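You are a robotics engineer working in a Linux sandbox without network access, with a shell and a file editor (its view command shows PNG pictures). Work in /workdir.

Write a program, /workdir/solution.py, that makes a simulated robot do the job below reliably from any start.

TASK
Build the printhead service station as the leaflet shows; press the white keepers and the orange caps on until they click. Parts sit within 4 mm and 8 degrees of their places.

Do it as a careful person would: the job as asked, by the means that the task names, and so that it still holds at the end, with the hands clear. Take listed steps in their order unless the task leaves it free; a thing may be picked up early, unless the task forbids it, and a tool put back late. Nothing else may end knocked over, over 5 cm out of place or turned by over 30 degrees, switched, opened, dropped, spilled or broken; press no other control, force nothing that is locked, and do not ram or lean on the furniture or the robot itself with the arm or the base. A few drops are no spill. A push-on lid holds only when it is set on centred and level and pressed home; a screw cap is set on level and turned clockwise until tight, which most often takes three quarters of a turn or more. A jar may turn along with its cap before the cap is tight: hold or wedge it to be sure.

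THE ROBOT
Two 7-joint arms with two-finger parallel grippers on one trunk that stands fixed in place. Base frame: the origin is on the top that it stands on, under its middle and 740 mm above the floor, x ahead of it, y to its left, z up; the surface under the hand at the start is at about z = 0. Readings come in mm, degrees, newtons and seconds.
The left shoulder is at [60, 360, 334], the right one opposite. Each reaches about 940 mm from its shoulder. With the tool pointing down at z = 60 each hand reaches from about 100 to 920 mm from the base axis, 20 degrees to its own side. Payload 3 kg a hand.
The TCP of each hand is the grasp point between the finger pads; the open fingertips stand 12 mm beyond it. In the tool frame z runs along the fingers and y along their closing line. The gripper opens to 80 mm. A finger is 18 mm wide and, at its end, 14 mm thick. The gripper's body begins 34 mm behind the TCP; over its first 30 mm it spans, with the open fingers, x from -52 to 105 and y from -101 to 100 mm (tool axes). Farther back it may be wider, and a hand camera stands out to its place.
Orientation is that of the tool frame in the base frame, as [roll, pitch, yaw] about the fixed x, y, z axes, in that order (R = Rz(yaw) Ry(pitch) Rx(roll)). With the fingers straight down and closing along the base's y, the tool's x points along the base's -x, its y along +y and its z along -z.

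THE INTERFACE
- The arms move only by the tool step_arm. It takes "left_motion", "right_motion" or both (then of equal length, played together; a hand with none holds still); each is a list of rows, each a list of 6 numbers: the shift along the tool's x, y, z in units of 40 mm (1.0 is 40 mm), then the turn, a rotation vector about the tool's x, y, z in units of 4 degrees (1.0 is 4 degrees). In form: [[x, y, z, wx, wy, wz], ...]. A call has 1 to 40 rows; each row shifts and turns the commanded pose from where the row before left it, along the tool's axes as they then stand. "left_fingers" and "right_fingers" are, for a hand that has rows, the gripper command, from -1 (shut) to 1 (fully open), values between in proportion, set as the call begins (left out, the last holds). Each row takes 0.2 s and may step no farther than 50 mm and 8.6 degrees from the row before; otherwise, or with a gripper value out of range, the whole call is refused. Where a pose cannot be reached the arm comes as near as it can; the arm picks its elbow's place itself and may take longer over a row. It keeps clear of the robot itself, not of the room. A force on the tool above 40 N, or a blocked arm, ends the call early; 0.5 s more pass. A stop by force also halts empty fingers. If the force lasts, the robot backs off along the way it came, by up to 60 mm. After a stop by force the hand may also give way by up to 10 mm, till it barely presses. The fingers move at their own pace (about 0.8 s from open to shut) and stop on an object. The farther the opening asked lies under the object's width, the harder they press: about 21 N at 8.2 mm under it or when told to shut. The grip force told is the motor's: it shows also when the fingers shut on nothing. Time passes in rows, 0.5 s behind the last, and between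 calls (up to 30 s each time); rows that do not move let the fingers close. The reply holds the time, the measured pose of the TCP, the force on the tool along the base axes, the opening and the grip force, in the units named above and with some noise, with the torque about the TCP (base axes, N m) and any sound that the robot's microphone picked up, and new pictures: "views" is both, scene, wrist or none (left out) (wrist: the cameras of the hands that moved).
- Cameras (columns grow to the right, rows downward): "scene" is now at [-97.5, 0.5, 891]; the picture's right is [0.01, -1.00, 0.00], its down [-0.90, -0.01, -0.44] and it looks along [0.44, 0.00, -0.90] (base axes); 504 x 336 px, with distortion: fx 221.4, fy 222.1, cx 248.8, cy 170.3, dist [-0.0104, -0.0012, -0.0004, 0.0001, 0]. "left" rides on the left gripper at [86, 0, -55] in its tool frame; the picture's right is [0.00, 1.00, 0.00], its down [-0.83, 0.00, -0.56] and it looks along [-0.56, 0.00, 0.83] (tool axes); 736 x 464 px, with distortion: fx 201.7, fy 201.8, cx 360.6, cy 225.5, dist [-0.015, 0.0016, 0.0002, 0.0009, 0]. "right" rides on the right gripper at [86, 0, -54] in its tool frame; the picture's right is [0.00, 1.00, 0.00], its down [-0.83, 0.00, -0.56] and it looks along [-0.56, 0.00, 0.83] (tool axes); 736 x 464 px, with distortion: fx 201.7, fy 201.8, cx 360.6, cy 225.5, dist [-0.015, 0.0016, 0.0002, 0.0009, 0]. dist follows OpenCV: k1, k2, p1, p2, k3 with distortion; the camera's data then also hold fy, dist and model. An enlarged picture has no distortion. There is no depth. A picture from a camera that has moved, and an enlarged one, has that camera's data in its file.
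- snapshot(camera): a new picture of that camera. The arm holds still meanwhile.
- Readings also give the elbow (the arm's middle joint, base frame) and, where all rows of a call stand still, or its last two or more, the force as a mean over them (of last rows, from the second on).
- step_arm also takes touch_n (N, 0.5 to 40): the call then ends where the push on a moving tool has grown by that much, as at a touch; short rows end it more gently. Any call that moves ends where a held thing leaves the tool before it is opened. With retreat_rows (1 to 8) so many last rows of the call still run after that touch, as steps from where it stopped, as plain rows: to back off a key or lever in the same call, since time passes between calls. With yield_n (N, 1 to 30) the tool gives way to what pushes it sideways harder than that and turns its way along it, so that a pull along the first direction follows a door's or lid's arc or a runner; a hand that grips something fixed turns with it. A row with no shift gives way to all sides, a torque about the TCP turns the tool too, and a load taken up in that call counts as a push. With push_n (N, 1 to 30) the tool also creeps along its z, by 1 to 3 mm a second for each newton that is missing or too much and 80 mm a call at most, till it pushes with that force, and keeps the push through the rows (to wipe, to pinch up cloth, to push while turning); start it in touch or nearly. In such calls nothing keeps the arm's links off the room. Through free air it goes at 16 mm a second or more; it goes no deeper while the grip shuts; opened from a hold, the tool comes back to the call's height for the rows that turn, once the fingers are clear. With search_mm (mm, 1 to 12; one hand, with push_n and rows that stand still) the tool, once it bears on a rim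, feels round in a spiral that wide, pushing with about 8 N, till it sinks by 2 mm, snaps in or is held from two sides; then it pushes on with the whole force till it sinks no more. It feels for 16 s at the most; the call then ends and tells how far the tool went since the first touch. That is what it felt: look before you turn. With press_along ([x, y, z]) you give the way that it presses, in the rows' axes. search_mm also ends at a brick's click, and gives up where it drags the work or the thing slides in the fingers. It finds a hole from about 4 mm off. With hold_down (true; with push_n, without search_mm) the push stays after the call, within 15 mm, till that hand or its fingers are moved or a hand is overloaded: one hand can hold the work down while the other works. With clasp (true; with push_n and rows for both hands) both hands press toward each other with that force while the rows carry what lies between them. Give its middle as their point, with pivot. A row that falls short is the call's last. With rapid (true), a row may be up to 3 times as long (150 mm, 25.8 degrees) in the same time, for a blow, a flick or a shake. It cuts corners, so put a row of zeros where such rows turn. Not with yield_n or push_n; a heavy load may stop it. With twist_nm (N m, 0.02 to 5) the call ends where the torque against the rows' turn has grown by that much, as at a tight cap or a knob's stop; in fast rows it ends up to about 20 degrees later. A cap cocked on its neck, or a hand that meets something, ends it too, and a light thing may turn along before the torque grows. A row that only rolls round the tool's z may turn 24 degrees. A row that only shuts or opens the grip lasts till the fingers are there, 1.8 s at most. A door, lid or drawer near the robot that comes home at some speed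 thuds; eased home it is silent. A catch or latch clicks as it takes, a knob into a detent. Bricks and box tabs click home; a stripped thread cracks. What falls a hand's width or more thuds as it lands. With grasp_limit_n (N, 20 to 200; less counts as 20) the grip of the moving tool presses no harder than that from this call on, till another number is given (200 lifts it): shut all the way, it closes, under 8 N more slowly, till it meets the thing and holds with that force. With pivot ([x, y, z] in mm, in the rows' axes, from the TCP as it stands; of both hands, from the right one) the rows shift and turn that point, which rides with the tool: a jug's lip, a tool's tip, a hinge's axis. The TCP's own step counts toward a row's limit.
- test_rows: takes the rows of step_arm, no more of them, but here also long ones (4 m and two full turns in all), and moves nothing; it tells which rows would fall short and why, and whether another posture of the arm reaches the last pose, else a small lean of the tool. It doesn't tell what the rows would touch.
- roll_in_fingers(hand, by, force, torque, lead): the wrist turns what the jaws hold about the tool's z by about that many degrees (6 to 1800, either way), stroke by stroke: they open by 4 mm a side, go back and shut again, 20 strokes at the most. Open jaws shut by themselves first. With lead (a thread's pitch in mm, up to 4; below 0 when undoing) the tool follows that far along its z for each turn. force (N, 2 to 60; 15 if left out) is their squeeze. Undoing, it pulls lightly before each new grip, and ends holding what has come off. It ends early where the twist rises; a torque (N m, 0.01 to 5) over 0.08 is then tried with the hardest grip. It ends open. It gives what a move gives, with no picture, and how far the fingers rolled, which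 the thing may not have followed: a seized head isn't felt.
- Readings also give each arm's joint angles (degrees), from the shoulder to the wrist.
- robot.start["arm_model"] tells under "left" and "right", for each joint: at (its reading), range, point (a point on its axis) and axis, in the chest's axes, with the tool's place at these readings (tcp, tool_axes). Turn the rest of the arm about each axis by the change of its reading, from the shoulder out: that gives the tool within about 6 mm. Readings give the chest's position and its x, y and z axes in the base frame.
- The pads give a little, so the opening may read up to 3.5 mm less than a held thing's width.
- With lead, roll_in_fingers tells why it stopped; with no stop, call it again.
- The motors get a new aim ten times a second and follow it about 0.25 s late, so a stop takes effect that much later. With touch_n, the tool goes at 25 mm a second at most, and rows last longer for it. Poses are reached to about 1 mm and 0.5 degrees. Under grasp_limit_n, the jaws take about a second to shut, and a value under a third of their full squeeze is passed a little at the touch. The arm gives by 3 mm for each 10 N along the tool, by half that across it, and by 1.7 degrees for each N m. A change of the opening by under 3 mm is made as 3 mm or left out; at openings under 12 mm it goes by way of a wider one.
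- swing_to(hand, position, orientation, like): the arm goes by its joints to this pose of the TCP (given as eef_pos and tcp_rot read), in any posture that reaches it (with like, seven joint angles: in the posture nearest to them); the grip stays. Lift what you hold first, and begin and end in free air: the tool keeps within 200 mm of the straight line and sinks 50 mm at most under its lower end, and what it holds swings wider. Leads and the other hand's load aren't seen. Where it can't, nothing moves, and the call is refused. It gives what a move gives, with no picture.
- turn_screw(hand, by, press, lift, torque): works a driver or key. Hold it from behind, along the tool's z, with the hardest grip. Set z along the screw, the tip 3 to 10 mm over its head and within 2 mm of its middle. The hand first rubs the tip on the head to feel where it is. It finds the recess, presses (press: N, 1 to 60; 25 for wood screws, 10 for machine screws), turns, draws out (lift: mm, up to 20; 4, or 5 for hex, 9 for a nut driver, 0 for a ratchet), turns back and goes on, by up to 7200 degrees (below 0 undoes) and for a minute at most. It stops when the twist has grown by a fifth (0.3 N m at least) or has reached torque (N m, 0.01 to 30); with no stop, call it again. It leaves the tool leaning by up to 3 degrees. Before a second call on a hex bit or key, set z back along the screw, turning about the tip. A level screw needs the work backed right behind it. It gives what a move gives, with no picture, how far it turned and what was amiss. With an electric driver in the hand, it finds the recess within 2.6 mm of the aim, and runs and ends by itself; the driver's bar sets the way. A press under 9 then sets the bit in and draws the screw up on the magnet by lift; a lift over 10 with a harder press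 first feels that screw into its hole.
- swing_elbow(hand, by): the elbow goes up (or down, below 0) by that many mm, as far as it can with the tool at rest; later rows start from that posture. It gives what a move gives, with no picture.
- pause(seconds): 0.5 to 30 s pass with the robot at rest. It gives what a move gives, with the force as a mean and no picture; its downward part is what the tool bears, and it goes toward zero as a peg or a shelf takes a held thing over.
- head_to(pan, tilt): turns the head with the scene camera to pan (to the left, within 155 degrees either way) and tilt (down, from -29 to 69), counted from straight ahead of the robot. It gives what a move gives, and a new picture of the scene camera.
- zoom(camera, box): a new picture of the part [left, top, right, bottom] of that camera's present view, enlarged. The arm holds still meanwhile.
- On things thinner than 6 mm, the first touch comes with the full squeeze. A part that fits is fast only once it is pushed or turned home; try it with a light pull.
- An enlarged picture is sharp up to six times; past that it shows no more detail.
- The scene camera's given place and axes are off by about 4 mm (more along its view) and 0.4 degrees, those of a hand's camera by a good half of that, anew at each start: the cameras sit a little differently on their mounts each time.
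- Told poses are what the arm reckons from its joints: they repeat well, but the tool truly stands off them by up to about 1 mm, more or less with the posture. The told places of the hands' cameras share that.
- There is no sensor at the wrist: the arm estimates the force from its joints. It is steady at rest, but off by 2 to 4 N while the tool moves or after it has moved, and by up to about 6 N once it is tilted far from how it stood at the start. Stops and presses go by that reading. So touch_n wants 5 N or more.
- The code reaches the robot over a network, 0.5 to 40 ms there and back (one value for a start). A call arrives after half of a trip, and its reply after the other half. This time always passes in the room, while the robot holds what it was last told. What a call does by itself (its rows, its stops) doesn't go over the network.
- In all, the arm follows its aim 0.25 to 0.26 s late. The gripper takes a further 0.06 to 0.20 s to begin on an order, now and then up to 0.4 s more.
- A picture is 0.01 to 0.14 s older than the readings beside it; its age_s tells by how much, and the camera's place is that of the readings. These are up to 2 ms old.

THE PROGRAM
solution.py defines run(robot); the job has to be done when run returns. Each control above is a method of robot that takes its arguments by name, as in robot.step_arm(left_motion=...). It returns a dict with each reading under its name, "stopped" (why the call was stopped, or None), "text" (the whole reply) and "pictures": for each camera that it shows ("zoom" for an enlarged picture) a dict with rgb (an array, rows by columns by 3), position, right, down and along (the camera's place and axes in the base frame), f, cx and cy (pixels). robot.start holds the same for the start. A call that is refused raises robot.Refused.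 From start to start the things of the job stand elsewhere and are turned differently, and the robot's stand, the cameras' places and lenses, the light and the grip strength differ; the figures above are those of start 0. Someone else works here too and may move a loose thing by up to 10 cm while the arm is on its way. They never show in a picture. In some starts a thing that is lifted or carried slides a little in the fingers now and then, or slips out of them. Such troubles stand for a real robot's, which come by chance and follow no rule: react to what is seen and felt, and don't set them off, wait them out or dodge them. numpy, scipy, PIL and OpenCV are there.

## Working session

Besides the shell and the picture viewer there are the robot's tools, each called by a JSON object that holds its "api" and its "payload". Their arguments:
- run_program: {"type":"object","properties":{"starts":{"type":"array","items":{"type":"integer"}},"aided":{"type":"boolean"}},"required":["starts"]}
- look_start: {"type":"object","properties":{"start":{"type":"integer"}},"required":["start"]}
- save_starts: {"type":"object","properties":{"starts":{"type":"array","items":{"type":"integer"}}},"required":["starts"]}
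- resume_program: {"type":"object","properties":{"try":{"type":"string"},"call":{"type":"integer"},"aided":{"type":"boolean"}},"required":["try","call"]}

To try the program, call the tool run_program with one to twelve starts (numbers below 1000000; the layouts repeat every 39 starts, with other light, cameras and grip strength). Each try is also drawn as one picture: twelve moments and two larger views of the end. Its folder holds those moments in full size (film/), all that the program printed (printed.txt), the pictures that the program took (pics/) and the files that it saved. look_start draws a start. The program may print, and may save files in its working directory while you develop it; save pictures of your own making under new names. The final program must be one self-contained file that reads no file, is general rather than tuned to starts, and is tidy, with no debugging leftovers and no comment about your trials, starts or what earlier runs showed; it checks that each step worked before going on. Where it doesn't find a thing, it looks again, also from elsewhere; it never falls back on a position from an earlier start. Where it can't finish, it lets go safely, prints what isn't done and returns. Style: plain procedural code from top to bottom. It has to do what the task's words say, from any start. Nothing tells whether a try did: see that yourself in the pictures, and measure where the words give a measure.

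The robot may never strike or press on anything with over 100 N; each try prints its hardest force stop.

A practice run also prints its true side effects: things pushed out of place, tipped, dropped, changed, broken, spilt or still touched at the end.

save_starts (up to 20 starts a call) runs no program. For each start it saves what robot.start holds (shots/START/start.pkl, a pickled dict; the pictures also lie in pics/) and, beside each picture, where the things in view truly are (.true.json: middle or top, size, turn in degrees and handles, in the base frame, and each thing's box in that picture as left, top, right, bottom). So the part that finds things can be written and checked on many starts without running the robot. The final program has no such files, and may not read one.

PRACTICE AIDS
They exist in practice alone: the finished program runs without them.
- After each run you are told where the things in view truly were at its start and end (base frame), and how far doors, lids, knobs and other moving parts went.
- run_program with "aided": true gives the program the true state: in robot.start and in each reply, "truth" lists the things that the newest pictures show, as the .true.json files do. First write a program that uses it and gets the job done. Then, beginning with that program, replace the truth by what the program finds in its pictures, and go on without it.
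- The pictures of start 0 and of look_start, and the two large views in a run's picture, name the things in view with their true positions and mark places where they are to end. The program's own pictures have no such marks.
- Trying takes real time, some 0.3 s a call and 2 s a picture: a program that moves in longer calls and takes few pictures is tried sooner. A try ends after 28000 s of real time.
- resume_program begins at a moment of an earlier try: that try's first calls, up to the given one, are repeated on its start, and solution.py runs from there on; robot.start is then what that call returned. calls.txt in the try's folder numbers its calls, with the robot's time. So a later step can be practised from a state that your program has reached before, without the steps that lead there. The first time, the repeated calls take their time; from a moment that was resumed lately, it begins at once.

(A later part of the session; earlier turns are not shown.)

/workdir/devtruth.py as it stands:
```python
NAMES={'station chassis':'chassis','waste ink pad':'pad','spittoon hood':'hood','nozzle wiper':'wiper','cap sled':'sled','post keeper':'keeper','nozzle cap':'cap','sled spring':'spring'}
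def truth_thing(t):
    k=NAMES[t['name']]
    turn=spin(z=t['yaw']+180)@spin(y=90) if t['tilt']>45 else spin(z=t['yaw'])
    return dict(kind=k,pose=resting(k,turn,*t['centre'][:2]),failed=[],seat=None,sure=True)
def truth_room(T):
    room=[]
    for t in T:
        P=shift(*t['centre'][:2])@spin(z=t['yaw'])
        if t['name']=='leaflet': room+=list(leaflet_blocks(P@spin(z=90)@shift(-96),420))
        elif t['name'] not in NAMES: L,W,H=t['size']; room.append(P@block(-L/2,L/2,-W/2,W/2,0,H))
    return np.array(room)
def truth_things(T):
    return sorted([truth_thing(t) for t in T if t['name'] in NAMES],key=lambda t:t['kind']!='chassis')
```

```bash
cd /workdir; cat src/e_find.py
```

```text
# ---------------------------------------------------------------- telling things from the bench by colour

TINTS = np.float32([[1, -0.5, 1 / 3], [-1, -0.5, 1 / 3], [0, 1, 1 / 3]])
BENCH = [(x, y, 0) for x in (130, 440) for y in (-430, 560)]


def disc(radius):
    return cv2.getStructuringElement(cv2.MORPH_ELLIPSE, (2 * round(radius) + 1,) * 2)


def widened(mask, radius):
    return cv2.dilate(mask.astype(np.uint8), disc(radius)) > 0


def patched(mask, per_mm):
    """The mask with narrow gaps closed and small holes filled."""
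    closed = cv2.morphologyEx(mask.astype(np.uint8), cv2.MORPH_CLOSE, disc(1.2 * per_mm))
    _, holes, stats, _ = cv2.connectedComponentsWithStats(1 - closed, connectivity=4)
    return (closed > 0) | (stats[:, cv2.CC_STAT_AREA] < 600 * per_mm ** 2)[holes]


def outline(view, solids):
    """The pixels that the convex solids cover."""
    mask = np.zeros(view["rgb"].shape[:2], np.uint8)
    for pixels in project(view, solids):
        hull = cv2.convexHull(np.rint(8 * np.clip(pixels, -4000, 4000)).astype(np.int32))
        cv2.fillConvexPoly(mask, hull, 1, shift=3)
    return mask > 0


def robot_outline(world, view):
    mask = outline(view, apply(np.concatenate([STAND, view["tool"] @ hand_blocks(view["opening"])[:7]]), CUBE))
    directions = unit(np.array([way for way in itertools.product((-1, 0, 1), repeat=3) if any(way)], float))
    for hand, arm in world["arms"].items():
        centres = ball_centres(arm, view["postures"][hand])
        ahead = (apply(inverse(view["eye"]), centres)[:, 2] > arm["radius"]) & ((arm["link"] < 5) | (hand != view["hand"]))
        mask |= outline(view, centres[ahead, None] + (arm["radius"][ahead, None, None] + 8) * directions)
    return widened(mask, 3)


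def sort_colours(world, view):
    """Adds to the view which pixels show the bench and which show each of the things' colours."""
    tints = np.log(cv2.GaussianBlur(view["rgb"].astype(np.float32), (0, 0), 1.0) + 10) @ TINTS
    seen, known, per_mm = ~robot_outline(world, view), world["bench tint"], view["f"] / view["eye"][2, 3]
    if view["hand"] not in known:
        known[view["hand"]] = np.median(tints[seen & outline(view, [BENCH])], axis=0)
    bench = known[view["hand"]]
    alike = seen & (np.linalg.norm((tints - bench)[..., :2], axis=2) < 0.1)
    if alike.mean() > 0.03:
        bench = np.median(tints[alike], axis=0)
    redness, blueness, brightness = np.moveaxis(tints - bench, 2, 0)
    weight, lit = (cv2.blur(np.float32(image), (round(60 * per_mm),) * 2) for image in (alike, alike * brightness))
    brightness = brightness - lit / (weight + 0.01)
    colours = dict(orange=redness > 0.28, blue=blueness > 0.7, green=(redness < -0.3) & (blueness < 0.45))
    coloured = colours["orange"] | colours["blue"] | colours["green"]
    neutral = (blueness > 0.11) & ~coloured
    colours["grey"] = neutral & ~widened(coloured, 2)
    colours["pale"] = colours["grey"] & (brightness > -0.1)
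    colours["any"] = coloured | neutral
    view.update(seen=seen, per_mm=per_mm, neutral=neutral, redness=redness, brightness=brightness,
                colours={colour: patched(mask, per_mm) for colour, mask in colours.items()})
    return view


# ---------------------------------------------------------------- recognising things by their outlines

PATCH = 96


def station_of(world):
    return [thing for thing in world["things"] if thing["seat"] is not None]


def loose_of(world, kind):
    return [thing for thing in world["things"] if thing["seat"] is None and thing["kind"] == kind]


def place_station(world, pose):
    for thing in station_of(world):
        thing["pose"] = pose @ thing["seat"]


def join_station(world):
    """Makes the kind of thing that the chassis and the parts in it are together."""
    pieces = [(KINDS[thing["kind"]], thing["seat"]) for thing in station_of(world)] or [(KINDS["chassis"], shift())]
    solids = [apply(seat, solid) for kind, seat in pieces for solid in kind["shape"]["solids"]]
    KINDS["station"] = make_kind("any", KINDS["chassis"]["size"], solids, blocks=[seat @ piece for kind, seat in pieces for piece in kind["blocks"]])


def hull_of(kind, pose):
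    return apply(pose, KINDS[kind]["shape"]["points"])[None] if KINDS[kind]["round"] else apply(pose @ KINDS[kind]["blocks"], CUBE)


def cover(view, kind, pose):
    """The pixels that such a thing covers, and those of them that must show its colour: a pale thing's sides take on the bench's."""
    hull = hull_of(kind, pose)
    whole = outline(view, hull)
    return whole, outline(view, np.maximum(hull, [-np.inf, -np.inf, hull[..., 2].max() - 3])) if KINDS[kind]["colour"] == "pale" else whole


def evidence(world, view, kind):
    """The pixels that speak for a loose thing of the kind, and those that speak against it."""
    colour = KINDS[kind]["colour"]
    mask = view["colours"][colour] & view["seen"]
    against = view["seen"] & ~(view["colours"][colour] | view["neutral"])
    for thing in station_of(world) if kind != "station" else ():
        own = KINDS[thing["kind"]]["colour"]
        if own == colour or {own, colour} <= {"pale", "grey", "black"}:
            covered = widened(outline(view, hull_of(thing["kind"], thing["pose"])), 2.5 * view["per_mm"])
            mask = mask & ~(covered & ~view["colours"]["pale"] if own == "black" else covered)
    return mask, against


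def match_outlines(view, blob, against, kind, level):
    """For each way that the kind can rest: how well its outline covers the blob and spares what is against it, and the pose."""
    centre, size = np.argwhere(blob).mean(axis=0)[::-1], KINDS[kind]["size"]
    spot = on_level(view, centre, level + size.min() / 2)
    scale = PATCH / 2.2 * apply(inverse(view["eye"]), spot)[2] / view["f"] / np.linalg.norm(size)
    pro, contra = (cv2.warpAffine(cv2.GaussianBlur(np.float32(mask), (0, 0), max(0.3 / scale, 0.3)),
                                  np.c_[scale * np.eye(2), PATCH / 2 - scale * centre], (PATCH, PATCH)) for mask in (blob, against))
    patch = dict(rgb=pro, eye=view["eye"], f=view["f"] * scale, centre=(view["centre"] - centre) * scale + PATCH / 2)
    matches = []
    for rest in [spin(), spin(z=180)] if kind == "station" else RESTS[:4 if KINDS[kind]["round"] else 6]:
        best = -np.inf, None
        for heading in [0] if KINDS[kind]["round"] and abs(rest[2, 2]) > 0.9 else np.arange(0, 180, 7.5):
            pose = resting(kind, spin(z=heading) @ rest, *spot[:2], level)
            shown, lit = cover(patch, kind, pose)
            left, top, width, height = cv2.boundingRect(shown.astype(np.uint8))
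            gains, losses = (cv2.matchTemplate(weights, np.float32(mask[top:top + height, left:left + width]), cv2.TM_CCORR)
                             for weights, mask in ((pro, shown), (contra, lit)))
            _, gain, _, corner = cv2.minMaxLoc(gains - losses)
            score = gain / max(blob.sum() * scale ** 2, 0.6 * lit.sum())
            if score > best[0]:
                middle = middle_of(dict(kind=kind, pose=pose))
                best = score, shift(*on_level(patch, project(patch, middle) + corner - [left, top], middle[2]) - middle) @ pose
        matches.append(best)
    return matches


def levels_under(world, view, pixel, kind):
    """The heights on which a thing that shows at the pixel may rest: the bench, or parts of the station."""
    if kind == "station" or not world["mishaps"]:
        return [0.0]
    size, levels = KINDS[kind]["size"], set()
    for piece in [block(-900, 900, -900, 900, -1, 0), *(world["things"][0]["pose"] @ KINDS["station"]["blocks"])]:
        top = apply(piece, [0, 0, 1])[2]
        if point_gaps(on_level(view, pixel, top + size.min() / 2) * [1, 1, 0] + [0, 0, top], piece[None]) < size.min() / 2:
            levels.add(round(top))
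    under = on_level(view, pixel, size.min() / 2) * [1, 1, 0]
    if point_gaps(under, blocks_of(world["things"][0])) == 0:
        levels.discard(0)
    return sorted(levels)


def sightings(world, view, kind, mask, against):
    """Blobs in the view that may be things of the kind, each with the poses that match it."""
    count, blobs, stats, centres = cv2.connectedComponentsWithStats(mask.astype(np.uint8))
    size, eye, found = np.sort(KINDS[kind]["size"]), view["eye"][:3, 3], []
    for k in range(1, count):
        spot, ray = on_level(view, centres[k], 8), rays_through(view, centres[k])
        area = stats[k, cv2.CC_STAT_AREA] * (np.linalg.norm(spot - eye) / view["f"]) ** 2 * (ray @ view["eye"][:3, 2]) ** 3
        on_bench = world["bench"][0] < spot[1] < world["bench"][1] and spot[0] > -60 and point_gaps(spot, world["room"]) > 5
        if not on_bench or not 0.3 * size[0] * size[1] < area < 2.6 * size[1] * size[2]:
            continue
        blob, levels = blobs == k, levels_under(world, view, centres[k], kind)
        rim = widened(blob, 7) & ~widened(blob, 3) & view["seen"]
        if any(levels) or (rim & view["colours"]["any"]).sum() < 0.6 * rim.sum():
            matches = sorted((match for level in levels for match in match_outlines(view, blob, against, kind, level)), key=lambda match: -match[0])
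            if matches and matches[0][0] > 0.4:
                cut = (widened(blob, 3) & ~view["seen"]).any() or blob.sum() > blob[2:-2, 2:-2].sum()
                found.append(dict(kind=kind, pose=matches[0][1], score=matches[0][0] - 0.4 * cut, view=view,
                                  poses=[pose for score, pose in matches[:10] if score > matches[0][0] - 0.2]))
    return found


def agreement(view, kind, pose, mask, against):
    """How far the view's colours bear such a thing out (1 at best), with the share of the thing that shows."""
    inside, lit = cover(view, kind, pose)
    shown = lit & view["seen"]
    if shown.sum() < 20:
        return 0.0, 0.0
    spilt = mask & widened(inside, 5 * view["per_mm"]) & ~inside
    score = (shown.sum() - 0.3 * (shown & ~mask).sum() - 1.2 * (shown & against).sum() - spilt.sum()) / shown.sum()
    if KINDS[kind]["colour"] in ("pale", "grey"):
        dim, bright = np.percentile(view["brightness"][shown], (35, 70))
        score += 0.5 * np.clip((dim - 0.28 if KINDS[kind]["colour"] == "pale" else 0.33 - bright) / 0.3, -1, 0.3)
    return score, (shown.sum() / lit.sum() * in_picture(view, project(view, hull_of(kind, pose)), 0).mean()) ** 3


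def hollow_end(view, kind, pose):
    """1 where the view shows that the part's hollow end lies as the pose has it, -1 where it is the other way round, else 0."""
    for height, side in ((KINDS[kind]["size"][2], 1), (0, -1)) if kind == "cap" else ():
        way = view["eye"][:3, 3] - apply(pose, [0, 0, height])
        pixels = project(view, apply(pose, [(x, y, height) for x in np.arange(-4, 4.1, 0.5) for y in (-6, 0, 6)]))
        if (side * pose[:3, 2] @ unit(way) - 0.32) * view["f"] / np.linalg.norm(way) > 0.45 and in_picture(view, pixels, 2).all():
            return side if np.percentile(sample(view["redness"], pixels[None]), 4) < 0.2 else -side
    return 0


def hand_shape(opening):
    return make_shape(apply(hand_blocks(opening)[:7], CUBE))


def blockers(view, things):
    """What may hide parts of a thing in the view: the hand and those of the things that are near."""
    near_by = [thing for thing in things if in_picture(view, project(view, apply(blocks_of(thing), CUBE)), -200).any()]
    return [(hand_shape(view["opening"]), view["tool"]), *((KINDS[thing["kind"]]["shape"], thing["pose"]) for thing in near_by)]


def same_rest(kind, first, second, mm):
    """Whether two poses of a part are nearly the same, but for turns that leave it looking alike."""
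    apart = np.linalg.norm(middle_of(dict(kind=kind, pose=first)) - middle_of(dict(kind=kind, pose=second)))
    along = first[:3, 0] @ second[:3, 0]
    return apart < mm and first[:3, 2] @ second[:3, 2] > 0.96 and (KINDS[kind]["round"] or (along if kind == "station" else abs(along)) > 0.96)


def is_upright(thing):
    return thing["pose"][2, 2] > 0.9


def is_perched(thing):
    """Whether a loose part lies on something other than the bench."""
    return lowest(blocks_of(thing)) > 2 or np.abs(thing["pose"][2, :3]).max() < 0.998


def refined(view, kind, start, others):
    """The pose near the start that fits the view's edges best, and the share of them that was found."""
    perched = is_perched(dict(kind=kind, pose=start))
    spread = np.array([3, 3, 2, 6, 6, 5] if perched else [3, 3, 0.1, 0.03, 0.03, 5], float)
    if KINDS[kind]["round"] and abs(start[2, 2]) > 0.9:
        spread[5] = 0.03
    pose, share = fit_shape(view, KINDS[kind]["shape"], start, spread, others)
    return (pose if perched else settled(kind, pose)), share


def recognise(world, views, kind, known):
    """The things of the kind that the views show, the likeliest first; poses like the known ones are preferred."""
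    proofs, found = [evidence(world, view, kind) for view in views], []
    blobs = [blob for view, proof in zip(views, proofs) for blob in sightings(world, view, kind, *proof)]
    for blob in sorted(blobs, key=lambda blob: -blob["score"]):
        if any(np.linalg.norm(middle_of(blob) - middle_of(thing)) < 0.5 * KINDS[kind]["size"].max() for thing in found):
            continue
        others, options = blockers(blob["view"], station_of(world) if kind != "station" else []), []
        for start in blob["poses"] + [old for old in known if np.linalg.norm(old[:3, 3] - blob["pose"][:3, 3]) < KINDS[kind]["size"].max()]:
            pose, share = refined(blob["view"], kind, start, others)
            scores, weights = np.transpose([agreement(view, kind, pose, *proof) for view, proof in zip(views, proofs)])
            score = scores @ weights / (weights.sum() + 0.15) + 0.6 * share
            score -= 0.3 * (sum(hollow_end(view, kind, pose) for view in views) < 0)
            score += 0.12 * (pose[2, 2] > 0.9 and kind != "cap") + 0.12 * any(same_rest(kind, pose, old, 8) for old in known)
            options.append(dict(kind=kind, pose=pose, score=score, share=share))
        found.append(max(options, key=lambda thing: thing["score"]))
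        note("  seen", kind, middle_of(found[-1]), found[-1]["pose"][2, :3], [(round(float(o["score"]), 2), round(float(o["share"]), 2)) for o in options])
    return sorted(found, key=lambda thing: -thing["score"])


# ---------------------------------------------------------------- surveying the bench

# Rounds of viewpoints, as (x, distance to the hand's own side, heading, tilt).
VIEWPOINTS = [[(350, 400, 180, 19), (350, 120, 180, 19)],
              [(420, 540, 180, 14), (420, 250, 180, 14), (400, -10, 180, 14)],
              [(300, 230, 90, 20), (300, 230, 270, 20)]]
# How far (mm) round its supposed place a part is looked for: one whose way round is in doubt, and one that has gone astray.
CLOSE_LOOK, WIDE_LOOK = 20, 110


def find_room(world, views):
    """Finds the bench's ends, the leaflet and whatever else of some size stands at the back."""
    xs, ys = np.arange(200, 620, 4), np.arange(-800, 800, 4)
    cells = np.stack(np.broadcast_arrays(xs[:, None], ys, 0), axis=-1)
    shown, bare, pale = np.zeros((3, len(xs), len(ys)), bool)
    for view in views:
        pixels = project(view, cells)
        seen, taken, light = (sample(np.uint8(mask), pixels) > 0 for mask in (view["seen"], view["colours"]["any"], view["colours"]["pale"]))
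        seen &= in_picture(view, pixels, 1)
        shown, bare, pale = shown | seen, bare | seen & ~taken, pale | seen & light
    ends = ys[bare[xs < 440].mean(axis=0) > 0.3][[0, -1]]
    large = cv2.morphologyEx(np.uint8(~bare), cv2.MORPH_OPEN, np.ones((11, 15), np.uint8)) & shown & (xs[:, None] > 420) & (ys > ends[0] + 30) & (ys < ends[1] - 30)
    front = large.argmax(axis=0)
    sheet = large.any(axis=0) & (pale[np.minimum(front + 2, len(xs) - 1), np.arange(len(ys))])
    sheet &= np.abs(xs[front] - np.median(xs[front[sheet]] if sheet.any() else 0)) < 25
    runs = np.split(np.flatnonzero(sheet), np.flatnonzero(np.diff(ys[sheet]) > 50) + 1)
    sheet = max(runs, key=len)
    world["bench"] = ends + [-20, 20]
    if len(sheet) > 60:
        slope, foot = theilslopes(xs[front[sheet]] - 2, ys[sheet], method="joint")[:2]
        middle, width = ys[sheet[[0, -1]]].mean(), np.ptp(ys[sheet])
        room = list(leaflet_blocks(shift(foot + slope * middle, middle) @ spin(z=-np.degrees(slope)), width + 16))
        large[:, np.abs(ys - middle) < width / 2 + 20] = 0
        for left, top, across_it, _, area in cv2.connectedComponentsWithStats(large)[2][1:]:
            if area > 40:
                room.append(block(xs[top] - 4, xs[top] + 120, ys[left] - 10, ys[left + across_it - 1] + 10, 0, 60))
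        world["room"] = np.array(room)


def steps_left(world):
    return [(kind, seat) for kind, seat in STEPS if not any(thing["seat"] is seat for thing in world["things"])]


def take_stock(world, views):
    """Renews where the station and the loose parts are; tells whether all were found."""
    before = world["things"]
    join_station(world)
    stations = recognise(world, views, "station", [thing["pose"] for thing in before[:1]])
    if not stations or stations[0]["score"] < 1.05:
        return False
    world["things"] = station_of(world) or [dict(kind="chassis", seat=shift())]
    place_station(world, stations[0]["pose"])
    wanted = [kind for kind, _ in steps_left(world)]
    candidates = [found for kind in dict.fromkeys(wanted)
                  for found in recognise(world, views, kind, [old["pose"] for old in before if old["kind"] == kind]) if found["score"] > 0.85]
    for found in candidates:
        dismissed = sum(np.linalg.norm(middle_of(found) - place) < 10 for place in world["dismissed"])
        found["score"] -= 0.3 * is_perched(found) + 0.3 * dismissed
    for found in sorted(candidates, key=lambda found: -found["score"]):
        kind, pose = found["kind"], found["pose"]
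        if kind in wanted and all(point_gaps(middle_of(found), blocks_of(thing)) > 3 for thing in world["things"] if thing["seat"] is None):
            plain = is_upright(found) and not is_perched(found) and kind != "cap"
            thing = next((old for old in before if old["kind"] == kind and old["seat"] is None and same_rest(kind, pose, old["pose"], 8)),
                         dict(kind=kind, seat=None, failed=[], doubt=0 if plain else CLOSE_LOOK))
            world["things"].append(dict(thing, pose=pose, doubt=min(thing["doubt"], CLOSE_LOOK)))
            wanted.remove(kind)
    return not wanted


def survey(world):
    """Looks over the whole bench, from ever more places until everything is found; tells whether it was."""
    views = []
    for viewpoints in VIEWPOINTS:
        for hand in sorted(HANDS, key=lambda hand: is_parked(world, hand)):
            for x, y, heading, tilt in viewpoints if park(world, other_hand(hand)) else ():
                if swing_to_pose(world, hand, shift(x, y * side_of(hand), 400) @ pointing_down(heading, tilt)):
                    views += [sort_colours(world, enlarge(world, hand, [218, top, 518, top + 189])) for top in (5, 120)]
        if views and not world["things"]:
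            find_room(world, views)
        if views and take_stock(world, views):
            return True
    return False
```

```bash
cd /workdir; cat src/f_plan.py; cat devtail.py; cat tmp/lg.sh; cat tmp/exp2.py; cat devlib.py
```

```text
# ---------------------------------------------------------------- choosing grasps and places

HOVER = 65
TILTS = (0, 8, -8, 16, -16, 24, -24, 34, -32, 42)
APPROACH_PLAY, RELEASE_PLAY = 10.0, 4.0


def grasps(thing):
    """Ways to take the part where it rests, as (cost, tool pose, width)."""
    kind, pose = KINDS[thing["kind"]], thing["pose"]
    blocks = blocks_of(thing)
    hold = apply(pose, [0, 0, kind["hold"] if pose[2, 2] > 0.9 else 0.62 * kind["size"][2]])
    if pose[2, 2] <= 0.9:
        hold[2] = max(middle_of(thing)[2], apply(blocks, CUBE)[..., 2].max() - 8)
    if kind["round"] and abs(pose[2, 2]) > 0.9:
        closings = [(heading, 0) for heading in np.arange(0, 360, 22.5)]
    else:
        closings = [(heading_of(pose[:, k]) + side, k) for k in range(3) for side in (-90, 90)
                    if abs(pose[2, k]) < 0.3 and kind["size"][k] < 70]
    for (heading, k), tilt in itertools.product(closings, TILTS):
        centre = hold + (middle_of(thing) - hold) @ pose[:3, k] * pose[:3, k]
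        tool = shift(*centre) @ pointing_down(heading, tilt) @ shift(z=-6)
        tool[2, 3] += max(lowest(blocks) + 1, hold[2] - 6) - lowest(tool @ FINGER[0])
        if block_gaps(tool @ np.array(PALM), blocks).min() > 1:
            yield 1.2 * abs(tilt) + 20 * (k == 2), tool, kind["size"][k]


def set_downs(kind, grip):
    """For a part held so: the quarter turns that it would still lack once set down, with the tool's tilt for that."""
    for axis, sign in itertools.product(range(3), (1, -1)):
        up = sign * grip[:3, axis]
        exact = np.degrees(np.arctan2(up[0], -up[2]))
        tilt = np.clip(exact, min(TILTS), max(TILTS))
        if abs(up[1]) < 0.2 and abs(exact - tilt) < 19 and (axis == 2 or not KINDS[kind]["round"] or axis == np.argmin(np.abs(grip[1, :2]))):
            yield (1 - sign if axis == 2 else 1), tilt


def free_spots(world, hand, without=None):
    """A few places on the bench, far from other things, easy for the hand to reach and not far from the chassis."""
    spots = np.array([(x, y, 8) for x in range(200, 481, 20) for y in range(-440, 441, 20)], float)
    room = point_gaps(spots, obstacles(world, without))
    shoulder = np.linalg.norm(spots[:, :2] - world["arms"][hand]["point"][1, :2], axis=1)
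    costs = (np.maximum(100 - room, 0) + 0.4 * np.maximum(np.abs(shoulder - 470) - 60, 0)
             + 0.1 * np.linalg.norm(spots - world["things"][0]["pose"][:3, 3], axis=1))
    chosen = []
    for k in np.argsort(costs):
        if room[k] > 45 and all(np.linalg.norm(spots[k] - spot) > 90 for spot in chosen):
            chosen.append(spots[k])
    return [spot[:2] for spot in chosen[:4]]


def settled(kind, pose):
    """Where a part comes to rest that is let go on the bench nearly level."""
    k = np.argmax(np.abs(pose[2, :3]))
    tipping = np.cross(pose[:3, k] * np.sign(pose[2, k]), [0, 0, 1])
    turn = spin(*np.degrees(np.arcsin(np.linalg.norm(tipping))) * unit(tipping)) @ shift(*-pose[:3, 3]) @ pose
    return resting(kind, turn, *middle_of(dict(kind=kind, pose=pose))[:2])


def priced(world, hand, tool, opening, blocks, start):
    """The cost and the posture of hovering over the tool pose."""
    key = hand, opening, (tool.round(1) + 0.0).tobytes()
    if key not in world["stances"]:
        world["stances"][key] = stances(world, hand, tool, opening, blocks, HOVER)
    return best_stance(world["stances"][key], start)


def plan_seating(world, thing, seat, hold, start):
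    """The best way to bring a part that is held so into its seat."""
    blocks, best = obstacles(world, thing), None
    for turn in np.arange(0, 360, 22.5) if KINDS[thing["kind"]]["round"] else (0, 180):
        goal = seat @ spin(z=turn)
        tool = world["things"][0]["pose"] @ goal @ inverse(hold["grip"])
        cost, posture = priced(world, hold["hand"], tool, hold["width"] + RELEASE_PLAY, blocks, start)
        if posture is not None and (best is None or cost < best["cost"]):
            best = dict(cost=cost, tool=tool, posture=posture, goal=goal)
    return best


def plan_set_down(world, thing, seat, hold, start, turns_left):
    """A way to put a part that is held so on the bench, so many turns from upright, where the next move can take it."""
    blocks, kind, grip = obstacles(world, thing), thing["kind"], hold["grip"]
    turns = [pointing_down(heading, tilt) for left, tilt in set_downs(kind, grip) if left == turns_left for heading in range(0, 360, 30)]
    for spot in free_spots(world, hold["hand"], thing):
        options = []
        for turn in turns:
            tool = resting(kind, turn @ grip, *spot) @ inverse(grip)
            tool[2, 3] += np.clip(0.8 - lowest(tool @ hand_blocks(hold["width"])), 0, 2.5)
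            cost, posture = priced(world, hold["hand"], tool, hold["width"] + APPROACH_PLAY, blocks, start)
            if posture is not None and block_gaps(tool @ grip @ KINDS[kind]["blocks"], blocks).min() > 20:
                options.append(dict(cost=cost, tool=tool, posture=posture, goal=None))
        for option in sorted(options, key=lambda option: option["cost"])[:4]:
            later = dict(thing, pose=settled(kind, option["tool"] @ grip), failed=[])
            future = dict(world, things=[later if other is thing else other for other in world["things"]], held=None)
            if seat is None or plan_move(future, later, seat, turns_left - 1):
                return option
    return None


def plan_release(world, thing, seat, hold, start, turns_left):
    """The release of a held part: in its seat for turns_left below zero, or else on the bench."""
    if turns_left < 0:
        return plan_seating(world, thing, seat, hold, start)
    return plan_set_down(world, thing, seat, hold, start, turns_left)


def plan_move(world, thing, seat, turns_left):
    """The best grasp and release that take the part to its seat, or to a rest with so many turns to go."""
    if turns_left < 0 and thing["pose"][2, 2] < 0.9:
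        return None
    blocks, best = obstacles(world, thing), None
    for extra, group in itertools.groupby(sorted(grasps(thing), key=lambda grasp: grasp[0]), key=lambda grasp: grasp[0]):
        picks = []
        if best and extra + 35 > best[0]:
            break
        for (_, tool, width), hand in itertools.product(group, HANDS):
            hold = dict(hand=hand, width=width, grip=inverse(tool) @ thing["pose"], tool=tool)
            tried = any(hand == other and near(tool, failed, 15, 6) for other, failed in thing["failed"])
            if not tried and (turns_left < 0 or turns_left in dict(set_downs(thing["kind"], hold["grip"]))):
                cost, hold["posture"] = priced(world, hand, tool, width + APPROACH_PLAY, blocks, posture_of(world, hand))
                if hold["posture"] is not None:
                    picks.append((cost + extra + 8 * (not is_parked(world, other_hand(hand))), hold))
        for cost, hold in sorted(picks, key=lambda pick: pick[0])[:None if turns_left < 0 else 2]:
            if best and cost + (15 if turns_left < 0 else 35) > best[0]:
                break
            release = plan_release(world, thing, seat, hold, hold["posture"], turns_left)
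            if release and (best is None or cost + release["cost"] < best[0]):
                best = cost + release["cost"], hold, release
    return best and best[1:]


def plan_transfer(world, thing, seat):
    world["stances"] = {}
    return next(filter(None, (plan_move(world, thing, seat, turns_left) for turns_left in range(-(seat is not None), 3))), None)


def plan_push(world, thing, seat):
    """A way to slide a part with the fingers' side, from where it cannot be taken to where it can."""
    blocks, middle, options = obstacles(world, thing), middle_of(thing), []
    corners, room = corners_of(thing) - middle, min(block_gaps(blocks_of(thing), blocks).min(), 8) - 1
    first = heading_of(thing["pose"][:, np.argmin(np.abs(thing["pose"][2, :3]))])
    for heading, far in itertools.product(first + np.arange(0, 360, 45 if KINDS[thing["kind"]]["round"] else 90), (25, 50)):
        way, aside = spin(z=heading)[:3, :2].T
        if any(block_gaps(shift(*part * way) @ blocks_of(thing), blocks).min() < room for part in range(5, far + 10, 10)):
            continue
        opening = np.clip(np.ptp(corners @ aside) - 40, 0, 30)
        for hand, side, tilt in itertools.product(HANDS, (0, 180), (0, 16, -16)):
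            tool = shift(*middle + ((corners @ way).min() - 14) * way) @ pointing_down(heading + side, tilt)
            tool[2, 3] += 1.5 - lowest(tool @ FINGER[0])
            end = shift(*(far + 5) * way) @ tool
            cost, posture = priced(world, hand, tool, opening, blocks, posture_of(world, hand))
            if posture is not None:
                cost += abs(tilt) + priced(world, hand, end, opening, blocks, posture)[0]
                options.append(dict(cost=cost, hand=hand, posture=posture, opening=opening, tool=tool, end=end, way=far * way))
    tried = []
    for option in sorted(options, key=lambda option: option["cost"]):
        later = dict(thing, pose=shift(*option["way"]) @ thing["pose"], failed=[])
        future = dict(world, things=[later if other is thing else other for other in world["things"]])
        if np.isfinite(option["cost"]) and list(option["way"]) not in tried and plan_transfer(future, later, seat):
            return option
        tried.append(list(option["way"]))
    return None

# ===== development harness =====
import pickle,time
np.set_printoptions(suppress=True,linewidth=200,precision=2)
_log=open('log.txt','w'); _n=[0]; _t0=time.time(); _W={}
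def note(*a): print('   ',*a,file=_log,flush=True)
_call=call
def call(world,method,**k):
    _W['w']=world
    try: r=_call(world,method,**k)
    except world['robot'].Refused as e: print('REFUSED',method,e,file=_log,flush=True); raise
    h=k.get('hand') or k.get('camera') or ('left' if 'left_motion' in k else 'right'); n=world['now']
    extra=[l[:150] for l in r['text'].split('\n') if not l.startswith(('left_','right_','chest','head ','time_s','left joints','right joints','hardest press'))]
    opts={a:b for a,b in k.items() if not a.endswith('motion') and a not in ('hand','position','orientation','like','box','camera')}
    if method!='zoom': print('%5.0f %6.1f'%(time.time()-_t0,n['time_s']),method[:5],h[0],opts or '',n[h+'_eef_pos'],'F',n[h+'_force'],'w',n[h+'_width'],np.round(n[h+'_joint angles']).astype(int) if method=='swing_to' else '',*extra,file=_log,flush=True)
    if 'truth' in r: _W['truth']=r['truth']
    return r
_enlarge=enlarge
def enlarge(world,hand,box):
    v=_enlarge(world,hand,box); _n[0]+=1
    d={k:x for k,x in v.items() if k not in ('tone','rgb')}; d['png']=cv2.imencode('.png',v['rgb'])[1]; d['truth']=_W.get('truth'); d['time']=world['now']['time_s']
    d['mount']=world['mount']; d['things']=[{k:x for k,x in t.items() if k!='failed'} for t in world['things']]; d['held']=next((i for i,t in enumerate(world['things']) if t is world['held']),None); d['room']=world['room']
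    d['posture']={h:posture_of(world,h) for h in HANDS}
    pickle.dump(d,open('v%03d.pkl'%_n[0],'wb')); note('view',_n[0]); v['truth']=d['truth']
    return v
_run=run
def run(robot):
    _run(robot); note('END')
#!/bin/bash
# lg.sh run from count : compact log
grep -v "  seen \|step_ . {'[a-z]*_fingers\|view " runs/$1/log.txt | sed -e 's/stopped in row \([0-9]*\) ([a-z]* hand): the force on the tool changed.*/TOUCH \1/' -e 's/^ *[0-9]* *\([0-9.]*\) \(s[a-z_]*\)/\1 \2/' -e 's/, / /g' -e 's/  */ /g' | cut -c1-${W:-170} | tail -n +$2 | head -n $3

_insert=insert
def insert(world, thing, hold, goal):
    hand, lead = hold["hand"], LEADS[thing["kind"]]
    if thing['kind'] in _W.setdefault('done',[]) and thing['kind']!='cap': return _insert(world,thing,hold,goal)
    _W['done'].append(thing['kind'])
    offs=[(0.9,0),(0,-1.4),(-1.6,1.4)]
    if thing['kind'] in CLICKING: offs=[offs[_W['done'].count(thing['kind'])%3]]
    for x,y in offs:
        for _ in range(2):
            tool = aim_at_seat(world, thing, hold, goal)
            if tool is None or not glide(world, hand, shift(z=lead + 7) @ tool, 15): return False, False
        aim=shift(*world["things"][0]["pose"][:3, :2] @ [x, y]) @ tool
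        glide(world,hand,shift(z=lead+7)@aim)
        glide(world, hand, shift(z=-5) @ aim, 2.5, touch_n=7)
        note('EXP',thing['kind'],x,y,'first',step_between(tool, tool_of(world, hand)))
        if tool_of(world,hand)[2,3]-tool[2,3]>3:
            r=call(world,'step_arm',**{hand+'_motion':[[0.0]*6]},push_n=10,search_mm=2.5,press_along=(-tool[2,:3]).tolist())
            world['aim'][hand]=tool_of(world,hand)
            note('EXP searched',step_between(tool, tool_of(world, hand)),[l for l in r['text'].split('\n') if not l.startswith(('left_','right_','chest','head ','time_s'))])
        if thing['kind'] in CLICKING and tool_of(world,hand)[2,3]-tool[2,3]<3: return True, 'snap' in world['now']['text']
        rise(world,hand,tool[2,3]+lead+7)
    return _insert(world,thing,hold,goal)
# offline helpers (development only)
import pickle,sys,glob,time,json
sys.path.insert(0,'/workdir')
for _f in sorted(glob.glob('/workdir/src/*.py')): exec(compile(open(_f).read(),_f,'exec'))
from mont import mont
def note(*a): pass
np.set_printoptions(suppress=True,linewidth=170,precision=2)
exec(open('/workdir/devtruth.py').read())
def load_view(path):
    d=pickle.load(open(path,'rb')); d['rgb']=cv2.imdecode(d.pop('png'),1)
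    d['tone']=cv2.GaussianBlur(np.sqrt(d['rgb'].astype(np.float32)+4),(0,0),0.9); return d
def load_survey(run):
    V=[load_view(f'{run}/v{n:03d}.pkl') for n in range(1,9)]
    T=pickle.load(open(f'{run}/truth.pkl','rb')); return V,T
def save(path,rgb): cv2.imwrite(path,np.ascontiguousarray(rgb[...,::-1]))
def tile(ims,cols):
    H=max(i.shape[0] for i in ims);W=max(i.shape[1] for i in ims)
    ims=[np.pad(i,((0,H-i.shape[0]),(0,W-i.shape[1]),(0,0))) for i in ims]
    while len(ims)%cols: ims.append(ims[0]*0)
    return np.vstack([np.hstack(ims[i:i+cols]) for i in range(0,len(ims),cols)])
class _R: pass
def world_for(run):
    s=int(run.split('start')[1]); r=_R(); r.start=pickle.load(open(f'shots/{s%39 if s%39<26 else 0}/start.pkl','rb'))
    w=make_world(r); w['bench tint']={}; return w
def survey_of(run):
    V,T=load_survey(run); w=world_for(run); M=pickle.load(open(run+'/mount.pkl','rb')); w['mount']=M
    for v in V: v['postures']=v['posture']; v['eye']=v['tool']@M[v['hand']]; sort_colours(w,v)
    return w,V,T
def world_at(run,n,start=None):
    """world + colour-sorted view as they were when view n of a dev run was taken"""
    w=world_for(run); v=load_view(f'{run}/v{n:03d}.pkl')
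    for k in (5,9):
        s=load_view(f'{run}/v{k:03d}.pkl'); sort_colours(w,s)
    w['things']=[dict(t,failed=[]) for t in v['things']]; w['mount']=v['mount']; w['room']=v['room']
    w['held']=None if v['held'] is None else w['things'][v['held']]
    join_station(w); return w,v
def draw(v,items,path=None):
    im=v['rgb'].copy()
    for kind,pose,col in items:
        pts,_=visible_edges(v,KINDS[kind]['shape'],pose,[])
        for p in project(v,apply(pose,pts)): cv2.circle(im,(int(round(p[0]*8)),int(round(p[1]*8))),8,col,-1,cv2.LINE_AA,3)
    if path: save(path,im)
    return im
```

```bash
cd /workdir; cat src/g_job.py
```

```text
# ---------------------------------------------------------------- close looks


def look_for(world, hand, thing, margin):
    """Finds a loose part anew in a picture from where the hand is; tells whether it is there."""
    kind, old = thing["kind"], thing["pose"]
    view = sort_colours(world, look(world, hand, corners_of(thing), margin))
    twins = [middle_of(other) for other in loose_of(world, kind) if other is not thing]
    found = [seen for seen in recognise(world, [view], kind, [old])
             if seen["score"] > 0.9 and all(np.linalg.norm(middle_of(seen) - twin) > 10 for twin in twins)]
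    if found:
        pose = max(found, key=lambda seen: seen["score"] - 0.3 * is_perched(seen))["pose"]
        turn = heading_of(pose[:3, :2].T @ old[:3, 0])
        if not KINDS[kind]["round"] or abs(pose[2, 2]) < 0.9:
            turn = 180 * round(turn / 180)
        thing["pose"] = pose @ spin(z=turn)
    return bool(found)


def inspect(world, thing):
    """Settles where a part is and which way round, by a look at one of its ends; a part that is not there is struck off."""
    middle, blocks, options = middle_of(thing), obstacles(world), []
    for hand, heading, tilt in itertools.product(HANDS, range(0, 360, 30), (0, 20)):
        way = spin(z=heading)[:3, 0]
        if abs(way @ thing["pose"][:3, 2]) > 0.8 or abs(thing["pose"][2, 2]) > 0.5:
            tool = shift(*(middle + (40 + tilt) * way + [0, 0, 118 - tilt])) @ pointing_down(heading, tilt)
            cost, posture = best_stance(stances(world, hand, tool, 80, blocks, 0), posture_of(world, hand))
            if posture is not None:
                options.append((cost + 8 * (not is_parked(world, other_hand(hand))), hand, posture))
    for _, hand, posture in sorted(options, key=lambda option: option[0])[:4]:
        if park(world, other_hand(hand)) and swing(world, hand, posture):
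            if not look_for(world, hand, thing, thing["doubt"]):
                break
            thing["doubt"] = CLOSE_LOOK if thing["doubt"] > CLOSE_LOOK else 0
            return
    else:
        if thing["doubt"] == CLOSE_LOOK:
            thing["doubt"] = 0
            return
    if thing["doubt"] == CLOSE_LOOK:
        world["dismissed"].append(middle)
    world["things"] = [other for other in world["things"] if other is not thing]
    world["mishaps"] += 1


def refit_station(world, view):
    """Corrects the station's pose from a close view; tells whether it is where it was thought to be."""
    start, others = world["things"][0]["pose"], blockers(view, [thing for thing in world["things"] if thing["seat"] is None])
    pose, share = fit_shape(view, KINDS["station"]["shape"], start, [2.5, 2.5, 0.1, 0.03, 0.03, 1], others)
    note("station", step_between(start, pose), round(share, 2))
    if share > 0.5:
        place_station(world, settled("station", pose))
    return share > 0.5


def refit_grip(world, view, thing, hold):
    """Corrects how the part sits between the fingers, where it may have slid; tells whether it was seen there."""
    inside = dict(view, eye=world["mount"][hold["hand"]])
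    fits = [fit_shape(inside, KINDS[thing["kind"]]["shape"], hold["grip"], [slide, 0.15, slide, 0.3, twist, 0.3],
                      [(hand_shape(view["opening"]), shift())]) for slide, twist in ((1.5, 2.5), (4, 8))]
    for pose, share in fits: note("grip", step_between(hold["grip"], pose), round(share, 2))
    pose, share = fits[int(fits[1][1] > fits[0][1] + 0.05)]
    if share > 0.3:
        hold["grip"] = pose
    thing["pose"] = view["tool"] @ hold["grip"]
    return share > 0.3


def sits_in_seat(world, hand, thing):
    view = look(world, hand, corners_of(thing), 15)
    others = blockers(view, [other for other in world["things"] if other is not thing])
    pose, share = fit_shape(view, KINDS[thing["kind"]]["shape"], thing["pose"], [1.5, 1.5, 0.7, 2, 2, 0.03 if KINDS[thing["kind"]]["round"] else 2], others)
    note("seated", step_between(thing["pose"], pose), round(share, 2))
    return share > 0.35 and near(pose, thing["pose"], 3.5, 7)


# ---------------------------------------------------------------- taking, seating and putting down

# How far above its seat each part first meets its guide, and where a part is tried next (mm) if it does not go in.
LEADS = dict(pad=14.2, hood=28, spring=36.2, wiper=9.2, sled=16.2, keeper=10.2, cap=5)
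OFFSETS = [(0, 0), (0.8, 0), (-0.8, 0), (0, 0.8), (0, -0.8), (1.2, 1.2), (-1.2, -1.2), (1.2, -1.2), (-1.2, 1.2)]
CLICKING = ("keeper", "cap")


def has_hold(world, hold):
    return 0.6 * hold["width"] < world["now"][hold["hand"] + "_width"] < hold["width"] + 2.5


def rise(world, hand, height):
    """Draws the tool straight up to the height."""
    if height > world["aim"][hand][2, 3] + 1:
        glide(world, hand, shift(z=height - world["aim"][hand][2, 3]) @ world["aim"][hand], 15)


def fits_at(world, thing, hand, tool, opening):
    pieces = tool @ hand_blocks(opening)
    return block_gaps(pieces, obstacles(world, thing)).min() > -0.7 and lowest(pieces) > -0.5 and in_reach(world, hand, tool)


def take(world, thing, hold):
    """Picks the part up; tells whether the hand holds it."""
    hand, planned = hold["hand"], thing["pose"]
    if not (park(world, other_hand(hand)) and swing(world, hand, hold["posture"])):
        thing["failed"].append((hand, hold["tool"]))
        return False
    if not look_for(world, hand, thing, 15):
        thing["doubt"] = WIDE_LOOK
        return False
    tool = hold["tool"] = thing["pose"] @ inverse(hold["grip"])
    if not same_rest(thing["kind"], planned, thing["pose"], 8):
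        return False
    if not fits_at(world, thing, hand, tool, hold["width"] + APPROACH_PLAY):
        thing["failed"].append((hand, tool))
        return False
    set_fingers(world, hand, hold["width"] + APPROACH_PLAY)
    if glide(world, hand, shift(z=40) @ tool) and glide(world, hand, tool, 5, touch_n=7):
        set_fingers(world, hand, 0)
        note("took", step_between(tool, tool_of(world, hand)), hold["width"], world["now"][hand + "_width"])
        if has_hold(world, hold):
            hold["grip"] = inverse(tool_of(world, hand)) @ thing["pose"]
            hold["grip"][1, 3] -= apply(hold["grip"], [0, 0, KINDS[thing["kind"]]["size"][2] / 2])[1]
            world["held"], thing["grip"] = thing, hold["grip"]
            rise(world, hand, tool[2, 3] + HOVER)
            return True
        set_fingers(world, hand, hold["width"] + APPROACH_PLAY)
    rise(world, hand, tool[2, 3] + HOVER)
    thing["failed"].append((hand, tool))
    thing["doubt"] = WIDE_LOOK
    return False


def let_go(world, thing, hold, play):
    hand = hold["hand"]
    thing["pose"], world["held"] = tool_of(world, hand) @ hold["grip"], None
    set_fingers(world, hand, hold["width"] + play)
    rise(world, hand, world["aim"][hand][2, 3] + HOVER)


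def set_down(world, thing, hold, tool):
    """Lowers the held part to the tool pose, or until it touches, and lets go."""
    hand = hold["hand"]
    glide(world, hand, shift(z=45) @ tool)
    if has_hold(world, hold):
        glide(world, hand, tool, 4, touch_n=6)
    if has_hold(world, hold):
        let_go(world, thing, hold, APPROACH_PLAY)
        thing.update(pose=settled(thing["kind"], thing["pose"]), failed=[])


def aim_at_seat(world, thing, hold, goal):
    """The tool pose that puts the held part in its seat, from one picture of both; None if either is amiss."""
    hand = hold["hand"]
    thing["pose"] = tool_of(world, hand) @ hold["grip"]
    view = look(world, hand, np.r_[corners_of(thing), corners_of(dict(thing, pose=world["things"][0]["pose"] @ goal))], 22)
    if not refit_grip(world, view, thing, hold):
        return None
    if not refit_station(world, view):
        world["stale"] = True
        return None
    tool = world["things"][0]["pose"] @ goal @ inverse(hold["grip"])
    return tool if fits_at(world, thing, hand, tool, hold["width"] + RELEASE_PLAY) else None


def press(world, hand, forces):
    """Presses straight down, ever harder, until something clicks; tells whether it did."""
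    for force in forces:
        glide(world, hand, shift(z=-4 - 0.4 * force) @ world["aim"][hand], 1, touch_n=force)
        if "snap" in world["now"]["text"]:
            return True
    return False


def press_with_fingertips(world, hand, thing):
    tool = tool_of(world, hand)
    top = apply(thing["pose"], [0, 0, KINDS[thing["kind"]]["size"][2]])
    tool[:3, 3] = top - 12 * tool[:3, 2]
    set_fingers(world, hand, 0)
    clicked = False
    if glide(world, hand, shift(z=12) @ tool):
        glide(world, hand, shift(z=-4) @ tool, 2, touch_n=7)
        clicked = "snap" in world["now"]["text"] or press(world, hand, (16, 26, 36))
    rise(world, hand, tool[2, 3] + HOVER)
    return clicked


def insert(world, thing, hold, goal):
    """Lowers the held part into its seat; tells whether it went in and whether it clicked on the way."""
    hand, lead = hold["hand"], LEADS[thing["kind"]]
    for _ in range(2):
        tool = aim_at_seat(world, thing, hold, goal)
        if tool is None or not glide(world, hand, shift(z=lead + 7) @ tool, 15):
            return False, False
    for x, y in OFFSETS:
        aim = shift(*world["things"][0]["pose"][:3, :2] @ [x, y]) @ tool
        if (x, y) != OFFSETS[0]:
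            glide(world, hand, shift(z=max(short + 3, 0)) @ aim, 5)
        if has_hold(world, hold):
            glide(world, hand, shift(z=-5) @ aim, 2.5, touch_n=7)
        short = tool_of(world, hand)[2, 3] - tool[2, 3]
        note("down", step_between(tool, tool_of(world, hand)))
        if not has_hold(world, hold) or short < 3:
            break
        rise(world, hand, tool[2, 3] + short + 3)
    return has_hold(world, hold) and short < 3, "snap" in world["now"]["text"]


def seat_part(world, thing, seat, hold, goal):
    """Puts the held part in its seat, presses it home if it is one that clicks, and checks it."""
    hand, clicks = hold["hand"], thing["kind"] in CLICKING
    went_in, clicked = insert(world, thing, hold, goal)
    if not went_in:
        return
    if clicks and not clicked:
        clicked = press(world, hand, (16, 24))
    let_go(world, thing, hold, RELEASE_PLAY)
    thing["pose"] = world["things"][0]["pose"] @ seat
    sits = sits_in_seat(world, hand, thing)
    if clicks and sits and not clicked:
        clicked = press_with_fingertips(world, hand, thing)
    if clicked if clicks else sits:
        thing["seat"] = seat
        join_station(world)
    else:
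        thing["doubt"] = WIDE_LOOK
        world["mishaps"] += 1


def deliver(world, thing, seat, hold, release):
    """Takes the held part to its release; if that goes wrong, it is put back, or noted as fallen."""
    hand = hold["hand"]
    if has_hold(world, hold) and swing(world, hand, release["posture"]):
        if release["goal"] is None:
            set_down(world, thing, hold, release["tool"])
        else:
            seat_part(world, thing, seat, hold, release["goal"])
    if world["held"] is thing and has_hold(world, hold):
        note("PUT BACK")
        rise(world, hand, release["tool"][2, 3] + HOVER)
        back = has_hold(world, hold) and swing(world, hand, hold["posture"])
        if has_hold(world, hold):
            set_down(world, thing, hold, hold["tool"] if back else shift(z=20 - world["aim"][hand][2, 3]) @ world["aim"][hand])
        thing["failed"].append((hand, hold["tool"]))
    if world["held"] is thing:
        note("FELL")
        thing.update(pose=resting(thing["kind"], spin(), *tool_of(world, hand)[:2, 3]), doubt=WIDE_LOOK, failed=[])
        world["held"] = None
        world["mishaps"] += 1
        rise(world, hand, 120)


# ---------------------------------------------------------------- the job


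def push_part(world, thing, seat):
    """Slides the part to where it can be taken; tells whether there was a way to try."""
    plan = None if is_perched(thing) else plan_push(world, thing, seat)
    note("PUSH", thing["kind"], plan and plan["hand"])
    if plan and park(world, other_hand(plan["hand"])) and swing(world, plan["hand"], plan["posture"]):
        hand = plan["hand"]
        set_fingers(world, hand, plan["opening"])
        if glide(world, hand, shift(z=40) @ plan["tool"]) and glide(world, hand, plan["tool"], 5, touch_n=7):
            glide(world, hand, plan["end"], 5, touch_n=12)
            glide(world, hand, shift(*-4 * unit(plan["way"])) @ world["aim"][hand])
            thing["pose"] = shift(*plan["way"]) @ thing["pose"]
        rise(world, hand, plan["tool"][2, 3] + HOVER)
        thing["doubt"] = WIDE_LOOK
    return bool(plan)


def move_part(world, thing, seat):
    """Moves the part one step nearer to its seat (or just aside, without a seat); tells whether there was a way to try."""
    plan = plan_transfer(world, thing, seat)
    note("PLAN", thing["kind"], plan and (plan[0]["hand"], plan[1]["goal"] is not None))
    if plan and take(world, thing, plan[0]):
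        deliver(world, thing, seat, *plan)
    return bool(plan)


def work_on(world, kind, seat):
    """Does whatever comes next for one step of the leaflet."""
    if world["stale"] or not loose_of(world, kind):
        note("SURVEY")
        world["stale"] = False
        survey(world)
    parts = sorted(loose_of(world, kind), key=lambda thing: (not is_perched(thing), thing["doubt"] < WIDE_LOOK, not is_upright(thing), thing["doubt"]))
    for thing in parts:
        if thing["doubt"]:
            note("INSPECT", kind, thing["doubt"])
            return inspect(world, thing)
        if move_part(world, thing, seat):
            return
    for thing in parts:
        if thing["failed"]:
            thing["failed"] = []
            return
        if push_part(world, thing, seat):
            return
        others = [other for other in world["things"] if other["seat"] is None and other is not thing]
        for other in sorted(others, key=lambda other: np.linalg.norm(middle_of(other) - middle_of(thing)))[:2]:
            if np.linalg.norm(middle_of(other) - middle_of(thing)) < 120 and move_part(world, other, None):
                return
    world["stale"] = True


def get_ready(world):
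    """Parks both arms and calibrates their cameras."""
    for hand, arm in world["arms"].items():
        parked = tool_in(arm, world["other posture"][other_hand(hand)])
        glide(world, hand, parked, 35, **{hand + "_fingers": 1.0})
    for hand in HANDS:
        for x, y in ((310, 430), (310, 250), (250, 100)):
            tool = shift(x, y * side_of(hand), 120) @ pointing_down(180, 25)
            if park(world, other_hand(hand)) and swing_to_pose(world, hand, tool) and calibrate_camera(world, hand):
                break


def run(robot):
    world = make_world(robot)
    get_ready(world)
    for kind, seat in STEPS:
        for _ in range(16):
            work_on(world, kind, seat)
            if any(thing["seat"] is seat for thing in world["things"]):
                break
        else:
            break
    for hand in HANDS:
        park(world, hand)
    if steps_left(world):
        print("Not done: these parts are not in place:", ", ".join(kind for kind, _ in steps_left(world)))
```

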